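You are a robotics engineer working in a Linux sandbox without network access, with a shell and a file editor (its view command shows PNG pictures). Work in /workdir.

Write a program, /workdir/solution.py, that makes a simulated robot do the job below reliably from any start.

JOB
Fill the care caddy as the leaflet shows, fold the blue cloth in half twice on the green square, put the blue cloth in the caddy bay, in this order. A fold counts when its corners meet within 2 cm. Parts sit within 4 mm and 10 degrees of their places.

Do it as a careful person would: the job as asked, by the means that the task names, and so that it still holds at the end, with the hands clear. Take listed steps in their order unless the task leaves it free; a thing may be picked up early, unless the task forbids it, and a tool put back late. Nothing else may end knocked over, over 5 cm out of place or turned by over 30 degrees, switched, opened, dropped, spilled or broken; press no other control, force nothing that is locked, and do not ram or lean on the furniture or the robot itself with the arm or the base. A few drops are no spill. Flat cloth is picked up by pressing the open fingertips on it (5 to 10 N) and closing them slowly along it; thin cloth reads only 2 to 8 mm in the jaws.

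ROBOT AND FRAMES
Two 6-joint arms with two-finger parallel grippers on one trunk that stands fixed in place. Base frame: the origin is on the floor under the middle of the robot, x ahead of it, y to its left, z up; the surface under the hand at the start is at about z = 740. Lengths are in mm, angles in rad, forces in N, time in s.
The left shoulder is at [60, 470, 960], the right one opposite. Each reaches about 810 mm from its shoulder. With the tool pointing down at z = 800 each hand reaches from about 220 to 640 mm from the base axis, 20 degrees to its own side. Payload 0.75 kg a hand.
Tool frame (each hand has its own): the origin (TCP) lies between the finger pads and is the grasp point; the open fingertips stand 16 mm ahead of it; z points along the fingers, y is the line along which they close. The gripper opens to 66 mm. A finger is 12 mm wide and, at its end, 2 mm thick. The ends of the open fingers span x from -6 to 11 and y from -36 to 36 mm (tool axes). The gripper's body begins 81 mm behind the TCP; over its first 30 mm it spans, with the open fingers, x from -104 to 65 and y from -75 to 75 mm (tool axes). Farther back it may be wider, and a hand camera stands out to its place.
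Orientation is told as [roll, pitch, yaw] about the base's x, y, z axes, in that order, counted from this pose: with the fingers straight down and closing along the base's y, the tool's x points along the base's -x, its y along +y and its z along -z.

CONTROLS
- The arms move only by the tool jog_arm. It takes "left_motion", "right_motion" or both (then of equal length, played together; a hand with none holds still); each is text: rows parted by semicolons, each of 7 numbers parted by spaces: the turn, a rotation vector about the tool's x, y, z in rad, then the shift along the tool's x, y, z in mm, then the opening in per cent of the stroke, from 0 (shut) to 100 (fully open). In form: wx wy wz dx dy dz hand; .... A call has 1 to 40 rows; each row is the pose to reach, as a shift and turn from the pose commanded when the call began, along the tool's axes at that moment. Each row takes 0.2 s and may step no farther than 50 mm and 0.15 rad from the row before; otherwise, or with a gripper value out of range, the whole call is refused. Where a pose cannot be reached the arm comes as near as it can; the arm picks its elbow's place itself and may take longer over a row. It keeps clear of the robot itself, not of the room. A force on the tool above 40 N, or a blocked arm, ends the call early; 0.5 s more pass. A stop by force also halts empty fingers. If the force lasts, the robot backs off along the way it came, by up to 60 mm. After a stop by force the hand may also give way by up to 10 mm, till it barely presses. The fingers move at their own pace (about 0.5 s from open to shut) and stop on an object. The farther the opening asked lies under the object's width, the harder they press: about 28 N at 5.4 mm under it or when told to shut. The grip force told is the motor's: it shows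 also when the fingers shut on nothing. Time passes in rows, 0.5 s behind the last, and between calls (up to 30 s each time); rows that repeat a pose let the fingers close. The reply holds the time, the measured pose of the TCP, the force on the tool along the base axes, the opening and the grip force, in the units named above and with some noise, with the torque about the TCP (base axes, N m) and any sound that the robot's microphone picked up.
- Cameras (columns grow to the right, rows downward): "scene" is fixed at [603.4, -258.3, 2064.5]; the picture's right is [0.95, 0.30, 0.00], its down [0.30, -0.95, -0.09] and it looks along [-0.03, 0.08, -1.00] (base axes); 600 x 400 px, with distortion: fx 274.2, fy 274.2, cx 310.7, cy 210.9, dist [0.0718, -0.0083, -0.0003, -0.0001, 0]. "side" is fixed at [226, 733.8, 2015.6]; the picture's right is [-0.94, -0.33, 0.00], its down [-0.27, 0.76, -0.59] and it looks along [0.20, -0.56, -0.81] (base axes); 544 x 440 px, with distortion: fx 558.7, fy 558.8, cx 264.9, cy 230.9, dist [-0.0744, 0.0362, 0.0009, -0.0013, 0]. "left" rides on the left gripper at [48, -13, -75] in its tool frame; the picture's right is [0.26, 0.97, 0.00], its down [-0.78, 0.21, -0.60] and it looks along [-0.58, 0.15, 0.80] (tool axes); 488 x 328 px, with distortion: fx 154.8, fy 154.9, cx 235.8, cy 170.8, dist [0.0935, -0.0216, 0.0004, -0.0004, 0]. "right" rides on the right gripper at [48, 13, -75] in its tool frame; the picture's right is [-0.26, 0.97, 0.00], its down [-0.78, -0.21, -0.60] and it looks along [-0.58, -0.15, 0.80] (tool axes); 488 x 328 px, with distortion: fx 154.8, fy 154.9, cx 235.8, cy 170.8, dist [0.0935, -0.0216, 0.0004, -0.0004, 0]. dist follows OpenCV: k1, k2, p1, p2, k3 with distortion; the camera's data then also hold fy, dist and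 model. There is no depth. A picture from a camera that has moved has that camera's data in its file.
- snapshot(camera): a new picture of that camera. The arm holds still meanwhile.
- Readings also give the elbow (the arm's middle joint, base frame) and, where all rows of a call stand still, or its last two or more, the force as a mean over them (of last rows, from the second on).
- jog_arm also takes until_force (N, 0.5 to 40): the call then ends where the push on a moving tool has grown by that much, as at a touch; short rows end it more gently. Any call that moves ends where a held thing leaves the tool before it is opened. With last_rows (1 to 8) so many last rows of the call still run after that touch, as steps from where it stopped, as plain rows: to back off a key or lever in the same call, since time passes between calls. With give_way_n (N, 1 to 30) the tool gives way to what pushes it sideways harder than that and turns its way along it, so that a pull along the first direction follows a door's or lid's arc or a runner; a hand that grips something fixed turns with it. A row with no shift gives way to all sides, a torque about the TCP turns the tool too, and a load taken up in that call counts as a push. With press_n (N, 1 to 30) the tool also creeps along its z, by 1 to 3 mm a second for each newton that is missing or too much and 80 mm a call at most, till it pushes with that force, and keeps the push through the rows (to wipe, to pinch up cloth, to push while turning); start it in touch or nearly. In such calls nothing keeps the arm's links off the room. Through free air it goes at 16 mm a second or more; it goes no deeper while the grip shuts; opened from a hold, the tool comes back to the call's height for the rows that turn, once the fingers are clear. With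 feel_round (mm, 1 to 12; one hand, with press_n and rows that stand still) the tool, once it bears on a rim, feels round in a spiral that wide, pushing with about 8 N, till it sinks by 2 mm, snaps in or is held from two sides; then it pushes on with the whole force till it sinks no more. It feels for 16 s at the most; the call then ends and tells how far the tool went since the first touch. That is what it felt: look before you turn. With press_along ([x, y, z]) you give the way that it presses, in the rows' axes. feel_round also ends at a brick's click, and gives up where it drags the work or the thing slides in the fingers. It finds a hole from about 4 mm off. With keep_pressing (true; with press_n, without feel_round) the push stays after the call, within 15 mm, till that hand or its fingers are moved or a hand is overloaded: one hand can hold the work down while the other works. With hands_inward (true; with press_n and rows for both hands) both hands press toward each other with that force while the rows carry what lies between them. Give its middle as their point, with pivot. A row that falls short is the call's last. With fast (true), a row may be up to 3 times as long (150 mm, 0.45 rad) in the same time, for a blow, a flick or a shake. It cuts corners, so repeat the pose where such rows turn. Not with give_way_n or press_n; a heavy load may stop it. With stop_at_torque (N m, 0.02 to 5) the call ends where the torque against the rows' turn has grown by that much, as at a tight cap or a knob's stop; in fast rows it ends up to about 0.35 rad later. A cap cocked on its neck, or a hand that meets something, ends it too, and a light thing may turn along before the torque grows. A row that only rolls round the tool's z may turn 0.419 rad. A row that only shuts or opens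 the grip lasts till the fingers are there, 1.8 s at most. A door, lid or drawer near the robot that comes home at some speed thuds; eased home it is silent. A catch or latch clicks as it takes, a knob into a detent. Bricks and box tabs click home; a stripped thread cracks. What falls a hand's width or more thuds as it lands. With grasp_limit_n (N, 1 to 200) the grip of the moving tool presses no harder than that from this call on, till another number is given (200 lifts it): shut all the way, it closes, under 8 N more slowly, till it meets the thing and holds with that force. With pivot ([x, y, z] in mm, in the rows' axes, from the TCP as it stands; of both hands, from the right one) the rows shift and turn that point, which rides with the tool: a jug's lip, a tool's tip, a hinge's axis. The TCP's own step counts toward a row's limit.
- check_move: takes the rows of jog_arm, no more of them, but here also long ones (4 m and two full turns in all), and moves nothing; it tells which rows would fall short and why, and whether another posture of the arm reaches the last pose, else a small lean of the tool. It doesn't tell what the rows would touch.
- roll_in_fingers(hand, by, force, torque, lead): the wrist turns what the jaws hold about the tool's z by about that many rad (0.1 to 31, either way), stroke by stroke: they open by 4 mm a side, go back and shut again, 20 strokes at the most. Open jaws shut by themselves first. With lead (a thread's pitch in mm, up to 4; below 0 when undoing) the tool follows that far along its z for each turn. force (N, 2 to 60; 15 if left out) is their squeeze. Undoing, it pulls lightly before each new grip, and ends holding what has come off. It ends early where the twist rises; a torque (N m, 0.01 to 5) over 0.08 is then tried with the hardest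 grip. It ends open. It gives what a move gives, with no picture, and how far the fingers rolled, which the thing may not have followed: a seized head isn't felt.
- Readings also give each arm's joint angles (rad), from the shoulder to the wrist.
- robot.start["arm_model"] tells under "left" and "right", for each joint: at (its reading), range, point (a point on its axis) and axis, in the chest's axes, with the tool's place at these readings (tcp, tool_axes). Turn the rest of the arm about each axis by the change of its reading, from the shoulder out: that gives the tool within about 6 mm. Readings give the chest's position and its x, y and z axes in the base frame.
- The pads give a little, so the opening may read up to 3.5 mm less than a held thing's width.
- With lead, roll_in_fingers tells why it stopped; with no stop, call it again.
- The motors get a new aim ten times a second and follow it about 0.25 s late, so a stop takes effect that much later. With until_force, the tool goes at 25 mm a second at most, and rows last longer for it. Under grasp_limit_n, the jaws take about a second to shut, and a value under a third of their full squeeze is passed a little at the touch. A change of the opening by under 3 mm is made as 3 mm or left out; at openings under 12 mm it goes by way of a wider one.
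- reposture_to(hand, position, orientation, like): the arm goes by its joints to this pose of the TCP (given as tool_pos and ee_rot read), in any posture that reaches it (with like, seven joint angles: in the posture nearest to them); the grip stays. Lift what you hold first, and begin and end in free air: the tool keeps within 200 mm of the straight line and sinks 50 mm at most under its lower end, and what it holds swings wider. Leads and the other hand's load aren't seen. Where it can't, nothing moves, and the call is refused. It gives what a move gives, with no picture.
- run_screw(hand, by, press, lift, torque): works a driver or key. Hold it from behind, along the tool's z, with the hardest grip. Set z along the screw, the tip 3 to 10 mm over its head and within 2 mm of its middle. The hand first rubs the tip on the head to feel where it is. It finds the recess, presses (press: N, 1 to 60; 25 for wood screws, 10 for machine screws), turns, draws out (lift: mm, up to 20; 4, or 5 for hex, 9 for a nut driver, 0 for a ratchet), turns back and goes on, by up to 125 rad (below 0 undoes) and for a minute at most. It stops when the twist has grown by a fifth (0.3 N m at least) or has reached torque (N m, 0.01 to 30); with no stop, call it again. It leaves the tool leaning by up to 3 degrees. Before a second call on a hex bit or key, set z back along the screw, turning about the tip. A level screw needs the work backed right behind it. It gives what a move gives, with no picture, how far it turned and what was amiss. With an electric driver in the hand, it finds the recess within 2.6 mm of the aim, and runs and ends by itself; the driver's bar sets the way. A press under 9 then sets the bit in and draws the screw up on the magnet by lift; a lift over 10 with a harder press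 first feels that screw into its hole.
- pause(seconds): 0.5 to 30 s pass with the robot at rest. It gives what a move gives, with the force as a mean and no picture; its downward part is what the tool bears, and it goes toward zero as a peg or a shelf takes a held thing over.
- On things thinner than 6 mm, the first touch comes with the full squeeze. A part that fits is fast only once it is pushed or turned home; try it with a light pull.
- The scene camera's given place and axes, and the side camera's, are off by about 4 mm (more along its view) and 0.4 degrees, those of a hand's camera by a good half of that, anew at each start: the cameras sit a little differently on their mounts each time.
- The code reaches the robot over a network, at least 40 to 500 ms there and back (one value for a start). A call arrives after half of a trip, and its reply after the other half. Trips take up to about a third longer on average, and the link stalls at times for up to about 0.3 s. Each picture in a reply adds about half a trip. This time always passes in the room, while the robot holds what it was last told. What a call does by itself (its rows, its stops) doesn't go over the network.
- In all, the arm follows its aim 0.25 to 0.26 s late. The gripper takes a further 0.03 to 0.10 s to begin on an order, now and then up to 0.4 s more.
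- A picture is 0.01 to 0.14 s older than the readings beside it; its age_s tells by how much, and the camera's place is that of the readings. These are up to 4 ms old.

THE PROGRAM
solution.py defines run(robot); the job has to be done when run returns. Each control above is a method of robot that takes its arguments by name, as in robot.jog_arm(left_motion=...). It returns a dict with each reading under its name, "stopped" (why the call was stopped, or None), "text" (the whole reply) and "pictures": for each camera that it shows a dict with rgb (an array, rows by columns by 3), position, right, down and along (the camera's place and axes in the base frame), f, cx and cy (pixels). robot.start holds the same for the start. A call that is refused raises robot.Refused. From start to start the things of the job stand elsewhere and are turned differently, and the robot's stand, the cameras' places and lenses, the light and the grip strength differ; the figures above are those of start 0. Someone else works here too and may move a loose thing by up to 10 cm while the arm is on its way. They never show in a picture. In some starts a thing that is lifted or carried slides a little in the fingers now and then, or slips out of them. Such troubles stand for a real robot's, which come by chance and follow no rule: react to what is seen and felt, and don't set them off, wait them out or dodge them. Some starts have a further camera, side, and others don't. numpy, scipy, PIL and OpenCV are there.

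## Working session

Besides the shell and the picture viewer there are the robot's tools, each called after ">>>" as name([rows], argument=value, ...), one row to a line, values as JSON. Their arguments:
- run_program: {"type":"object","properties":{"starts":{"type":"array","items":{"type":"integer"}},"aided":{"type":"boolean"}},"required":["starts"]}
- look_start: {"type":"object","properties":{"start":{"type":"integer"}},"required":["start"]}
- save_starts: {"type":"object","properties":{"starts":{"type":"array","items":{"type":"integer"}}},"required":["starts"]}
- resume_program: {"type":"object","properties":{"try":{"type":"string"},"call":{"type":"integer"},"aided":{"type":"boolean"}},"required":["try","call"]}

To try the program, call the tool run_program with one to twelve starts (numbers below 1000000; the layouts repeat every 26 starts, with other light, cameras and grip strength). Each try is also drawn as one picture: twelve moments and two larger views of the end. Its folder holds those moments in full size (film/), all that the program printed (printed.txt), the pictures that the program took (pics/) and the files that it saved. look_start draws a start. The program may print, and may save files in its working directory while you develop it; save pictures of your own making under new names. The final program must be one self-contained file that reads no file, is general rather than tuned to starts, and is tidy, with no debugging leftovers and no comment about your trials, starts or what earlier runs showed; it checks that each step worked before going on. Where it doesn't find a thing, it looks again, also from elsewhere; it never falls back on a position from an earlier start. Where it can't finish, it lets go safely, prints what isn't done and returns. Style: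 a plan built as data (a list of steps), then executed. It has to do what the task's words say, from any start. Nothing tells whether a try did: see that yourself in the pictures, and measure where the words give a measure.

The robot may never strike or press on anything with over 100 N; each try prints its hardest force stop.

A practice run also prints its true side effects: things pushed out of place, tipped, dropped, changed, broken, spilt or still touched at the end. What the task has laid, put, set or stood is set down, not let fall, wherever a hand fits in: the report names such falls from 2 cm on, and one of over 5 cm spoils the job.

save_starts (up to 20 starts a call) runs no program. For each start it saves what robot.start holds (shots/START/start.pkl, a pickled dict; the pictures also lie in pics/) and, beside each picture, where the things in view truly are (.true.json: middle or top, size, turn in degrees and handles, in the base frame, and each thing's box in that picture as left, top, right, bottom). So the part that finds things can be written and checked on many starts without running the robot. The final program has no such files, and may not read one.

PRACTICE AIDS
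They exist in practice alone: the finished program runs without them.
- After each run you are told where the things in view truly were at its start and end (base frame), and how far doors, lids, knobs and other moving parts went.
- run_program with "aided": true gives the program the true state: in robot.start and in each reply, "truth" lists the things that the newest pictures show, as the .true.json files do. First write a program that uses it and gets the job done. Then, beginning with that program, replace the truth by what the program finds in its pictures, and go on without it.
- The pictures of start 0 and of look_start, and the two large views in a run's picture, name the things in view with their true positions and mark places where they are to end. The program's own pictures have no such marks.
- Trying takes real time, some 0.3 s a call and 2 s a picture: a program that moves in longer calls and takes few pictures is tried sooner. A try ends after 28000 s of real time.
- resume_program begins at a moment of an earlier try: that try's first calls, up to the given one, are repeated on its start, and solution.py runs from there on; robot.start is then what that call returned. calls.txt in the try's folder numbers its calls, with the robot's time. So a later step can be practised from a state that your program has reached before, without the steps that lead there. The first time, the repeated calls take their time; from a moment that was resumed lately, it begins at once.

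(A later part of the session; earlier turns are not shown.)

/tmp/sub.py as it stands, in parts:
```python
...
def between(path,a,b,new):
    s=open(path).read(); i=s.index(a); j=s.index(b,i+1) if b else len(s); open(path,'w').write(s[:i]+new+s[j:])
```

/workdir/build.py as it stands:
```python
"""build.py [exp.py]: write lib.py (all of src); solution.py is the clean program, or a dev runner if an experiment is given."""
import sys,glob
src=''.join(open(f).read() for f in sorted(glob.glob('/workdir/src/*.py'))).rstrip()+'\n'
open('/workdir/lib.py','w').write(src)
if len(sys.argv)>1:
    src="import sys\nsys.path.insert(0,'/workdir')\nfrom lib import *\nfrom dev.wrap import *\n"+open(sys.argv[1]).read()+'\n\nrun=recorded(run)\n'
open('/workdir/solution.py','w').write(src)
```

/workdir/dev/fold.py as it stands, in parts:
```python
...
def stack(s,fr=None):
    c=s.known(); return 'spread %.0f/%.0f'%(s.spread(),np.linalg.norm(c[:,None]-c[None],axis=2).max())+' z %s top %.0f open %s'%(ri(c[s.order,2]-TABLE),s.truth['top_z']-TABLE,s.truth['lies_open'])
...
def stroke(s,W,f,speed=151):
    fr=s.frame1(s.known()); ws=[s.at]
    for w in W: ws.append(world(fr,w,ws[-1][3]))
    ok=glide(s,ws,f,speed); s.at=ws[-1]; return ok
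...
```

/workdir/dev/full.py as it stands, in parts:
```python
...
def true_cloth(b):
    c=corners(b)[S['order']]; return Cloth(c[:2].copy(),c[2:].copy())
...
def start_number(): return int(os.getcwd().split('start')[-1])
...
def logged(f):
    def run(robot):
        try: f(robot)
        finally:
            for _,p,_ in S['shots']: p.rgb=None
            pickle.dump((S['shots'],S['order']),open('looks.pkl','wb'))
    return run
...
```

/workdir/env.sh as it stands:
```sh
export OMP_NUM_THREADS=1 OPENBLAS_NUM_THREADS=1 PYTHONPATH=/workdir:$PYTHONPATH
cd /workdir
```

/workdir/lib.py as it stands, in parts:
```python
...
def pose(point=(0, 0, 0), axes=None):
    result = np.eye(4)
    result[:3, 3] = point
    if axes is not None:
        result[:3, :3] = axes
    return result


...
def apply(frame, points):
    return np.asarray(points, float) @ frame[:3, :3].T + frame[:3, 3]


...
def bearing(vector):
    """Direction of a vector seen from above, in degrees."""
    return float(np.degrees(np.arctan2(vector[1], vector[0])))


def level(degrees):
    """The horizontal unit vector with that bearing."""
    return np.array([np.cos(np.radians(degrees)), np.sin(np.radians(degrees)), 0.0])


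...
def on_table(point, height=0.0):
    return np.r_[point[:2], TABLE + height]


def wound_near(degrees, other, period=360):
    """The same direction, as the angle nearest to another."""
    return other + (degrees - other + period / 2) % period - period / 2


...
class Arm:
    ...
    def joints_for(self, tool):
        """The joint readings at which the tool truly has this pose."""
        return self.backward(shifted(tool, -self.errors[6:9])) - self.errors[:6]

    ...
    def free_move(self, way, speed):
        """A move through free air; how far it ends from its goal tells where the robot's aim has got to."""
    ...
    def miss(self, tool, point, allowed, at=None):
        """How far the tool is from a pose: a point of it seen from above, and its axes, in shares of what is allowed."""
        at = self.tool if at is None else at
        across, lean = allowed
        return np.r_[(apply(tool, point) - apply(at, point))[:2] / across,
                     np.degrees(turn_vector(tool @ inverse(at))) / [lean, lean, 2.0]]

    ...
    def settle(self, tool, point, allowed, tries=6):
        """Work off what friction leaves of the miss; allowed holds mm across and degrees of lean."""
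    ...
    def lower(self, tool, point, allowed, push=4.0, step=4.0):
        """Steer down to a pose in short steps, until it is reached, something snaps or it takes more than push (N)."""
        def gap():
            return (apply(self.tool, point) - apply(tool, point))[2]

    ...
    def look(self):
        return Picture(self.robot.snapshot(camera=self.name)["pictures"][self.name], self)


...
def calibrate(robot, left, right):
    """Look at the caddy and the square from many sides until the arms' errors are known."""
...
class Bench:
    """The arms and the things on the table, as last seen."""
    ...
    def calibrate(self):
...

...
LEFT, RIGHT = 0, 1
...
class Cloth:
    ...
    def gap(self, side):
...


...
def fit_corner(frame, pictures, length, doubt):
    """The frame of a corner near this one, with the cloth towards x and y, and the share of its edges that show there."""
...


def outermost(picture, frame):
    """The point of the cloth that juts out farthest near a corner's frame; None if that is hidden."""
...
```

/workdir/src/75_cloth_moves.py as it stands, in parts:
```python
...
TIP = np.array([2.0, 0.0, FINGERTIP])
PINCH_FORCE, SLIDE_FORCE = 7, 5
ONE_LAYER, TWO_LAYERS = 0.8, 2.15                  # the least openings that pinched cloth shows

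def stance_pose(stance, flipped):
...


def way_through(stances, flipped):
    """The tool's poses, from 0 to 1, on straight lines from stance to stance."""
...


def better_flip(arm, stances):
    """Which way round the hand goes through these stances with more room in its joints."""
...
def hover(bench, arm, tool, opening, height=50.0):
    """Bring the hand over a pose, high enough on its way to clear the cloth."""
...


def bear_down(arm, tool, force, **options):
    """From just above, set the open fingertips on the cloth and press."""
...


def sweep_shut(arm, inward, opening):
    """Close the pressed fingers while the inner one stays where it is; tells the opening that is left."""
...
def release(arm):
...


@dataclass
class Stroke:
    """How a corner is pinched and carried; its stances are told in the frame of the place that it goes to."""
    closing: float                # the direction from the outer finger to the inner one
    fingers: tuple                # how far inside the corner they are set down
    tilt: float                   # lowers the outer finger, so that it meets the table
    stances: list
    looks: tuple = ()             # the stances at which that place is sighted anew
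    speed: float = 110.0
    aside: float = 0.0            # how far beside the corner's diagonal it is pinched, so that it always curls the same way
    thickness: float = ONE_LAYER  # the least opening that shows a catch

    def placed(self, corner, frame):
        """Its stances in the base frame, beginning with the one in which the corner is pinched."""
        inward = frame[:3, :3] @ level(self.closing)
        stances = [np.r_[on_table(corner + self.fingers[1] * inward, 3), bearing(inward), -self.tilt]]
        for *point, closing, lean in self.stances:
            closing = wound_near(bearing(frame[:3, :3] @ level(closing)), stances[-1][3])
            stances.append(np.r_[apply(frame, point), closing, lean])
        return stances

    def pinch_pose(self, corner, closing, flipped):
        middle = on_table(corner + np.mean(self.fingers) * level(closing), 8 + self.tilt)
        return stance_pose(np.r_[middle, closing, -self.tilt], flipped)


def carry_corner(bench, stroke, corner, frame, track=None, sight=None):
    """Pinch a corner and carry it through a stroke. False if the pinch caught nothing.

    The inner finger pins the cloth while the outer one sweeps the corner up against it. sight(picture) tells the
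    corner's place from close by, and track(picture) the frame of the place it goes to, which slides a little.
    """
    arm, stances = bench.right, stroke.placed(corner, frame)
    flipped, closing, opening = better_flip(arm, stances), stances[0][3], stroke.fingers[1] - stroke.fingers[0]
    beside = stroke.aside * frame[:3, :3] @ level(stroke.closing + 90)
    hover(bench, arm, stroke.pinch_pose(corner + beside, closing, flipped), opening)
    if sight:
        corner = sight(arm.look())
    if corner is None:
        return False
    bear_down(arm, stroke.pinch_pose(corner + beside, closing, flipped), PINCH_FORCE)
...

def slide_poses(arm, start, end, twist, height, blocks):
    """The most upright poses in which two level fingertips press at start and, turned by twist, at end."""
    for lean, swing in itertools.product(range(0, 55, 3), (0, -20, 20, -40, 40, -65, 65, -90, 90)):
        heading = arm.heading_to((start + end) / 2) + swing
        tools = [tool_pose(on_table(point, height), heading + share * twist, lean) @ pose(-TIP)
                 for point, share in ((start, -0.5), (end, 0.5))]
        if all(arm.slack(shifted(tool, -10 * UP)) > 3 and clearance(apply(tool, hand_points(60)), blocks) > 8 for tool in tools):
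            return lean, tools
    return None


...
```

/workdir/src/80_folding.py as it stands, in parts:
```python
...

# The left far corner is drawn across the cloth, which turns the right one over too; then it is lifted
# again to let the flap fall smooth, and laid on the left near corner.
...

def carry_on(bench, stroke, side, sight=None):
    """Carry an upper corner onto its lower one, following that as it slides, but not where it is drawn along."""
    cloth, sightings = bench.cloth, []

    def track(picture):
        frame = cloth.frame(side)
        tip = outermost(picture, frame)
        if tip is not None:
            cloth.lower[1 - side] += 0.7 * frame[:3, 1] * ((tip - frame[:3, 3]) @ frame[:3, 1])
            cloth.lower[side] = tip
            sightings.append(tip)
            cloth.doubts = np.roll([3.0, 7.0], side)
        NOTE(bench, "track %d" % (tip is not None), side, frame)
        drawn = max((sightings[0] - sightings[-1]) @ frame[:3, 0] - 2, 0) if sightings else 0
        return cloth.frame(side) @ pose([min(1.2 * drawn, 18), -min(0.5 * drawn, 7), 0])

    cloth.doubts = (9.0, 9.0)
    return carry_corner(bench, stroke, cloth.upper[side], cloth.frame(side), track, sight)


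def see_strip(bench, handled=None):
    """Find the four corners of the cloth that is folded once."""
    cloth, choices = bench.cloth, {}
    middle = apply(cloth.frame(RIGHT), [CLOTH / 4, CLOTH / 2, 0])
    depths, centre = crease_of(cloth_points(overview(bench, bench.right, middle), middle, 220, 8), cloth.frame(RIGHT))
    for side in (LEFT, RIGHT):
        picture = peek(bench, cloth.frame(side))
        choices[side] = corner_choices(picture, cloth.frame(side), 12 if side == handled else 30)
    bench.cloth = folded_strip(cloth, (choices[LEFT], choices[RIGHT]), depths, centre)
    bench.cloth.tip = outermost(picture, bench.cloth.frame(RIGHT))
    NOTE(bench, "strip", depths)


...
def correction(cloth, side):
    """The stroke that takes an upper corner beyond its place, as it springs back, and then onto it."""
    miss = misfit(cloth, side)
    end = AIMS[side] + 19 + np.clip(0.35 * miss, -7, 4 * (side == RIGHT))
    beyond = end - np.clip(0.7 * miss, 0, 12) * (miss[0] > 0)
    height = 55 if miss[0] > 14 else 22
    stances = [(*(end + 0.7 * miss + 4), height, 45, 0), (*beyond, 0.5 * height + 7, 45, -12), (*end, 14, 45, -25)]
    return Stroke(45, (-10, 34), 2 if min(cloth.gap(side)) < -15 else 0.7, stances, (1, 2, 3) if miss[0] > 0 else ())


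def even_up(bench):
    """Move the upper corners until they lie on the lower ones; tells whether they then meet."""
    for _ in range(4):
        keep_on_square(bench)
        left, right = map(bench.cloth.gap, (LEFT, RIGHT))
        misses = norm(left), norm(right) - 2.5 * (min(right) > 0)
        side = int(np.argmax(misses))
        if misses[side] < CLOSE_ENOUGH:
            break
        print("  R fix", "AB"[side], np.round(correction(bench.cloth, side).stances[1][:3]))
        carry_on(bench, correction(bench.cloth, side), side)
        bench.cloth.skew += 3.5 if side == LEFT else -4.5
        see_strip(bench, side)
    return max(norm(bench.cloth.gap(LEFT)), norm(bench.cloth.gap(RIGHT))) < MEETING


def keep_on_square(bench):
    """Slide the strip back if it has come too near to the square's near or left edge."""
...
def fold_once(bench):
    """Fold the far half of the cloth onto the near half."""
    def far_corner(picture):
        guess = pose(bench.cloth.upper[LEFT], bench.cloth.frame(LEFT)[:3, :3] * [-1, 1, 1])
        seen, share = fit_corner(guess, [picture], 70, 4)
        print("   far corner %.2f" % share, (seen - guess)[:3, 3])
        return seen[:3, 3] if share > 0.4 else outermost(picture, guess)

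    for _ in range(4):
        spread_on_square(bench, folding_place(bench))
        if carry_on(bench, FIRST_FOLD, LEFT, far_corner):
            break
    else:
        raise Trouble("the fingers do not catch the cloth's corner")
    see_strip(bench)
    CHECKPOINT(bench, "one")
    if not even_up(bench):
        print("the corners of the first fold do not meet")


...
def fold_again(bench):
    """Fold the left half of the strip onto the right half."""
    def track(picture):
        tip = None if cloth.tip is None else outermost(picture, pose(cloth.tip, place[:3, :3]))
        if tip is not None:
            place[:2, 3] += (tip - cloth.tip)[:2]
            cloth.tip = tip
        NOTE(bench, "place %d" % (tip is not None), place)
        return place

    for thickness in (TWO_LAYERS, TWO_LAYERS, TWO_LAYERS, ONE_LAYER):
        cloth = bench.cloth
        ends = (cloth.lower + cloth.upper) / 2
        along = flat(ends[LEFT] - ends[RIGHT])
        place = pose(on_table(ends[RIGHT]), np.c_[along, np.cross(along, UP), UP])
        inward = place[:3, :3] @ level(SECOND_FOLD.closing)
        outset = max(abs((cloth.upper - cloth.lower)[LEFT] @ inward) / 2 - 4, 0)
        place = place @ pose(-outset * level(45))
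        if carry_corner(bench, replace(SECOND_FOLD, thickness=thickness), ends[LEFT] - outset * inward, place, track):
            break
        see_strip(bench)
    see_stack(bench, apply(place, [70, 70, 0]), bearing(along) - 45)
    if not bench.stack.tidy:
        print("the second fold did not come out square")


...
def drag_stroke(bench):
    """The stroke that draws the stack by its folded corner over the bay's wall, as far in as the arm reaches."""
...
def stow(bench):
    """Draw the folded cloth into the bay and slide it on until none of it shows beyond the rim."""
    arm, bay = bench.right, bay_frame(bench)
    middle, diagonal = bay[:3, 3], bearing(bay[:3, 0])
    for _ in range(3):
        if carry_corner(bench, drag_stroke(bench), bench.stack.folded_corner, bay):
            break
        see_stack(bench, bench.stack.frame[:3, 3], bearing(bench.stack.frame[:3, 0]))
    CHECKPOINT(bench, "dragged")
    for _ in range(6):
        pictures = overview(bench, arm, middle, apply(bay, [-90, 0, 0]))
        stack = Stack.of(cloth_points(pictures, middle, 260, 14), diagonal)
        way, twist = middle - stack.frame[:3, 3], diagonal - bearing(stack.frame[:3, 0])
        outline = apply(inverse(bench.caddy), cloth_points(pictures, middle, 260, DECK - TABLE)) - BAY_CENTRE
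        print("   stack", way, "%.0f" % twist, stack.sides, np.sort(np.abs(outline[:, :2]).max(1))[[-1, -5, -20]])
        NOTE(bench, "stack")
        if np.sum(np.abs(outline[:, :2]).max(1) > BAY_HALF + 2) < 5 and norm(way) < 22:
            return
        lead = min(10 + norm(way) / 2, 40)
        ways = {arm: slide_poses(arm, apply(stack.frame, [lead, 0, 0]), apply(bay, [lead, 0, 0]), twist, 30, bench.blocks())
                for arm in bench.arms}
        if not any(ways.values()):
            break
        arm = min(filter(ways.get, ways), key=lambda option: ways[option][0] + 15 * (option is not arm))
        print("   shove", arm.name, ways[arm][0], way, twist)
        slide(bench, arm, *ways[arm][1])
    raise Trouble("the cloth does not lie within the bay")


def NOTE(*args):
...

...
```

View /tmp/a.png

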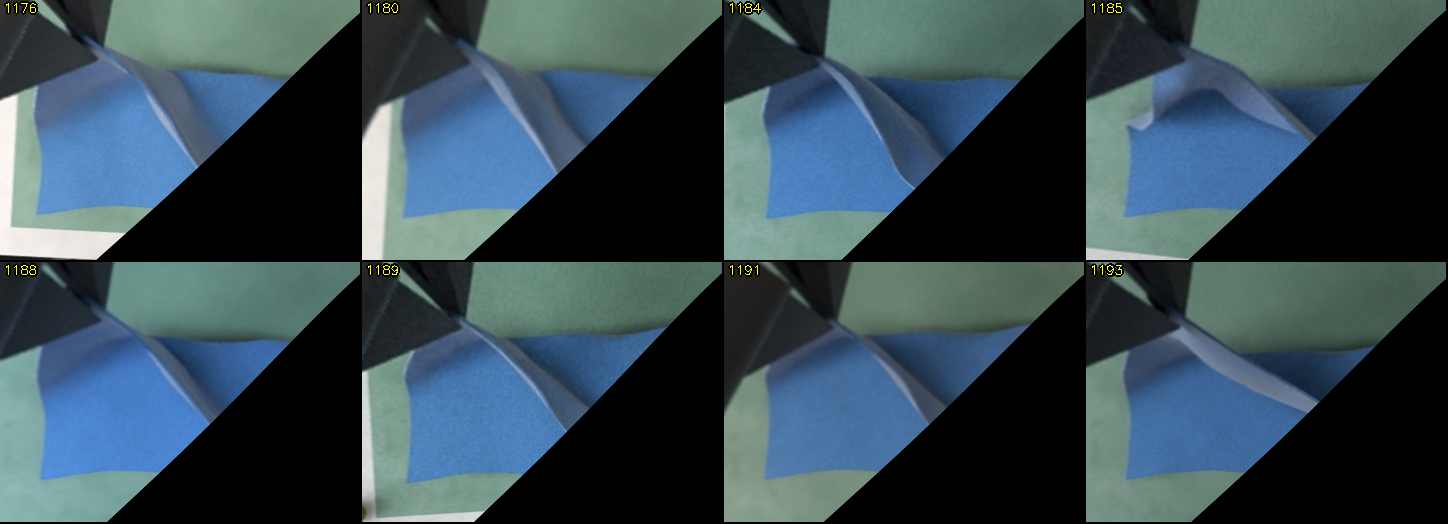

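```bash
cd /workdir; . ./env.sh; python - <<'E'
from dev.sub import *
p='src/75_cloth_moves.py'
between(p,'@dataclass\nclass Stroke:','def slide_poses','''@dataclass
class Stroke:
    """How a corner is pinched and carried; its stances are told in the frame of the place that it goes to."""
    closing: float                # the direction from the outer finger to the inner one
    fingers: tuple                # how far inside the corner they are set down
    tilt: float                   # lowers the outer finger, so that it meets the table
    stances: list
    speed: float = 110.0
    aside: float = 0.0            # how far beside the corner's diagonal it is pinched, so that it always curls the same way


def stances_from(start, frame, stances):
    """A stance in the base frame, and those that follow it, which are told in another frame."""
    way = [np.array(start)]
    for *point, closing, lean in stances:
        way.append(np.r_[apply(frame, point), wound_near(bearing(frame[:3, :3] @ level(closing)), way[-1][3]), lean])
    return way


@dataclass
class Hold:
    """A hand with a corner of the cloth between its fingers."""
    arm: Arm
    flipped: bool
    stance: np.ndarray
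    speed: float

    def carry(self, frame, stances):
        leg = stances_from(self.stance, frame, stances)
        way, self.stance = way_through(leg, self.flipped), leg[-1]
        return self.arm.free_move(lambda share: self.arm.joints_for(way(share)), self.speed)

    def lay_down(self, frame, stance):
        """Bring the corner exactly to a stance close by and let go of it."""
        self.arm.settle(stance_pose(stances_from(self.stance, frame, [stance])[-1], self.flipped), TIP, (2, 3), 2)
        release(self.arm)


def pinch(bench, stroke, corner, frame, sight=None):
    """Take hold of a corner for a stroke; None if the pinch caught nothing.

    The inner finger pins the cloth while the outer one sweeps the corner up against it.
    sight(picture) tells the corner's place from close by.
    """
    def pinch_pose():
        middle = corner + np.mean(stroke.fingers) * inward + stroke.aside * frame[:3, :3] @ level(stroke.closing + 90)
        return stance_pose([*on_table(middle, 8 + stroke.tilt), *attitude], flipped)

    arm, inward, opening = bench.right, frame[:3, :3] @ level(stroke.closing), stroke.fingers[1] - stroke.fingers[0]
    attitude = bearing(inward), -stroke.tilt
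    flipped = better_flip(arm, stances_from([*on_table(corner + stroke.fingers[1] * inward, 3), *attitude], frame, stroke.stances))
    hover(bench, arm, pinch_pose(), opening)
    corner = sight(arm.look()) if sight else corner
    if corner is None:
        return None
    bear_down(arm, pinch_pose(), PINCH_FORCE)
    width = sweep_shut(arm, inward, opening)
    print("   pinch width", arm.width)
    if width > THINNEST:
        return Hold(arm, flipped, np.r_[apply(arm.tool, TIP), attitude], stroke.speed)
    release(arm)
    return None


''')
sub(p,"ONE_LAYER, TWO_LAYERS = 0.8, 2.15                  # the least openings that pinched cloth shows","THINNEST = 0.8                    # the least opening that pinched cloth shows")
p='src/80_folding.py'
between(p,'# The left far corner is drawn','AIMS =','''# The left far corner is drawn across the cloth, which turns the right one over too. Pulls of growing height
# roll the crease to the middle; then the corner is lifted to let the flap fall smooth, and laid on the near one.
ACROSS_CLOTH = [(137, 145, 50, 155, 0), (-10, 132, 58, 165, 0)]
PULLS = [[(-4, 80, height, 190, 0), (2, 20, 24, 220, 0), (112, 88, 152, 210, 0)] for height in (96, 108, 120, 132)]
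DESCENT = [(30, 50, 100, 217, 0), (12, 30, 45, 222, 8), (14, 20, 14, 225, 25)]
FIRST_FOLD = Stroke(135, (-10, 34), 2, ACROSS_CLOTH + PULLS[1] + DESCENT, 151, aside=7)
SECOND_FOLD = Stroke(135, (-16, 44), 4, [(210, 60, 90, 145, 0), (130, 110, 100, 165, 0), (50, 100, 80, 195, 0),
                                         (35, 50, 60, 215, 0), (22, 22, 22, 225, 15)])
''')
between(p,'def carry_on(','def see_strip(','''def follower(cloth, side):
    """A function that tells from a picture where an upper corner is to go.

    That is its lower one, which slides a little; but the place stays behind where the crease draws that along.
    """
    def track(picture):
        frame = cloth.frame(side)
        tip = outermost(picture, frame)
        if tip is not None:
            cloth.lower[1 - side] += 0.7 * frame[:3, 1] * ((tip - frame[:3, 3]) @ frame[:3, 1])
            cloth.lower[side] = tip
            sightings.append(tip)
            cloth.doubts = np.roll([3.0, 7.0], side)
        NOTE(CURRENT[0], "track %d" % (tip is not None), side, frame)
        drawn = max((sightings[0] - sightings[-1]) @ frame[:3, 0] - 2, 0) if sightings else 0
        return cloth.frame(side) @ pose([min(1.2 * drawn, 18), -min(0.5 * drawn, 7), 0])

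    cloth.doubts, sightings = (9.0, 9.0), []
    return track


def carry_down(hold, frame, stances, track):
    """Carry a corner through its last stances and lay it down, sighting its place anew at each."""
    for stance in stances:
        if not hold.carry(frame, [stance]):
            return release(hold.arm)
        frame = track(hold.arm.look())
    hold.lay_down(frame, stances[-1])


CURRENT = [None]


def falls_short(bench, picture):
    return False


def lay_flap(bench):
    """Carry the far half over onto the near half; False if the pinch caught nothing."""
    def far_corner(picture):
        guess = pose(cloth.upper[LEFT], frame[:3, :3] * [-1, 1, 1])
        seen, share = fit_corner(guess, [picture], 70, 4)
        print("   far corner %.2f" % share, (seen - guess)[:3, 3])
        return seen[:3, 3] if share > 0.4 else outermost(picture, guess)

    cloth, frame = bench.cloth, bench.cloth.frame(LEFT)
    CURRENT[0] = bench
    hold = pinch(bench, FIRST_FOLD, cloth.upper[LEFT], frame, far_corner)
    if not hold:
        return False
    track = follower(cloth, LEFT)
    for pull in [ACROSS_CLOTH + PULLS[0], *PULLS[1:]]:
        hold.carry(frame, pull)
        picture = hold.arm.look()
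        frame = track(picture)
        if not falls_short(bench, picture):
            break
    carry_down(hold, frame, DESCENT, track)
    return True


''')
sub(p,"    return Stroke(45, (-10, 34), 2 if min(cloth.gap(side)) < -15 else 0.7, stances, (1, 2, 3) if miss[0] > 0 else ())","    return Stroke(45, (-10, 34), 2 if min(cloth.gap(side)) < -15 else 0.7, stances)")
sub(p,"""        carry_on(bench, correction(bench.cloth, side), side)
""","""        cloth, stroke = bench.cloth, correction(bench.cloth, side)
        hold = pinch(bench, stroke, cloth.upper[side], cloth.frame(side))
        if hold:
            carry_down(hold, cloth.frame(side), stroke.stances, follower(cloth, side))
""")
between(p,'''    def far_corner(picture):
        guess = pose(bench.cloth.upper[LEFT]''','''    for _ in range(4):
        spread_on_square''','')
sub(p,"if carry_on(bench, FIRST_FOLD, LEFT, far_corner):","if lay_flap(bench):")
sub(p,"    for thickness in (TWO_LAYERS, TWO_LAYERS, TWO_LAYERS, ONE_LAYER):","    for _ in range(4):")
sub(p,"""        if carry_corner(bench, replace(SECOND_FOLD, thickness=thickness), ends[LEFT] - outset * inward, place, track):
            break
""","""        hold = pinch(bench, SECOND_FOLD, ends[LEFT] - outset * inward, place)
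        if hold:
            hold.carry(place, SECOND_FOLD.stances[:1])
            hold.arm.look()
            hold.carry(place, SECOND_FOLD.stances[1:-1])
            carry_down(hold, track(hold.arm.look()), SECOND_FOLD.stances[-1:], track)
            break
""")
sub(p,"""        if carry_corner(bench, drag_stroke(bench), bench.stack.folded_corner, bay):
            break
""","""        stroke = drag_stroke(bench)
        hold = pinch(bench, stroke, bench.stack.folded_corner, bay)
        if hold:
            hold.carry(bay, stroke.stances)
            hold.lay_down(bay, stroke.stances[-1])
            break
""")
E
cat > exp/c8.py <<'E'
from dev.full import *
def short(b,picture):
    scene=b.robot.snapshot(camera='scene')['pictures']['scene']; pickle.dump(scene,open('scene_%d.pkl'%S['shots'][-1][0],'wb'))
    T=true_cloth(b); g=T.gap(1); print('  R pull B5',js(g),'call',S['shots'][-1][0])
    return g[0]>19
def main(robot):
    CHECKPOINT=lib.CHECKPOINT; b=Bench(robot); b.calibrate(); CHECKPOINT(b,'calibrated')
    v=start_number()//26%3; print('  R variant',v)
    for pull,h in zip(PULLS,[(96,108,120,132),(84,98,112,126),(72,90,108,126)][v]): pull[0]=(-4,80,h,190,0)
    lib.falls_short=short
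    lib.even_up=lambda b: lib.keep_on_square(b) or True
    fold_once(b); CHECKPOINT(b,'tidy')
    fold_again(b); CHECKPOINT(b,'two')
run=logged(main)
E
python build.py exp/c8.py; python -c "
print([26*k+l for k in (48,49,50) for l in (5,7,8,24)])"
```

```text
[1253, 1255, 1256, 1272, 1279, 1281, 1282, 1298, 1305, 1307, 1308, 1324]
```

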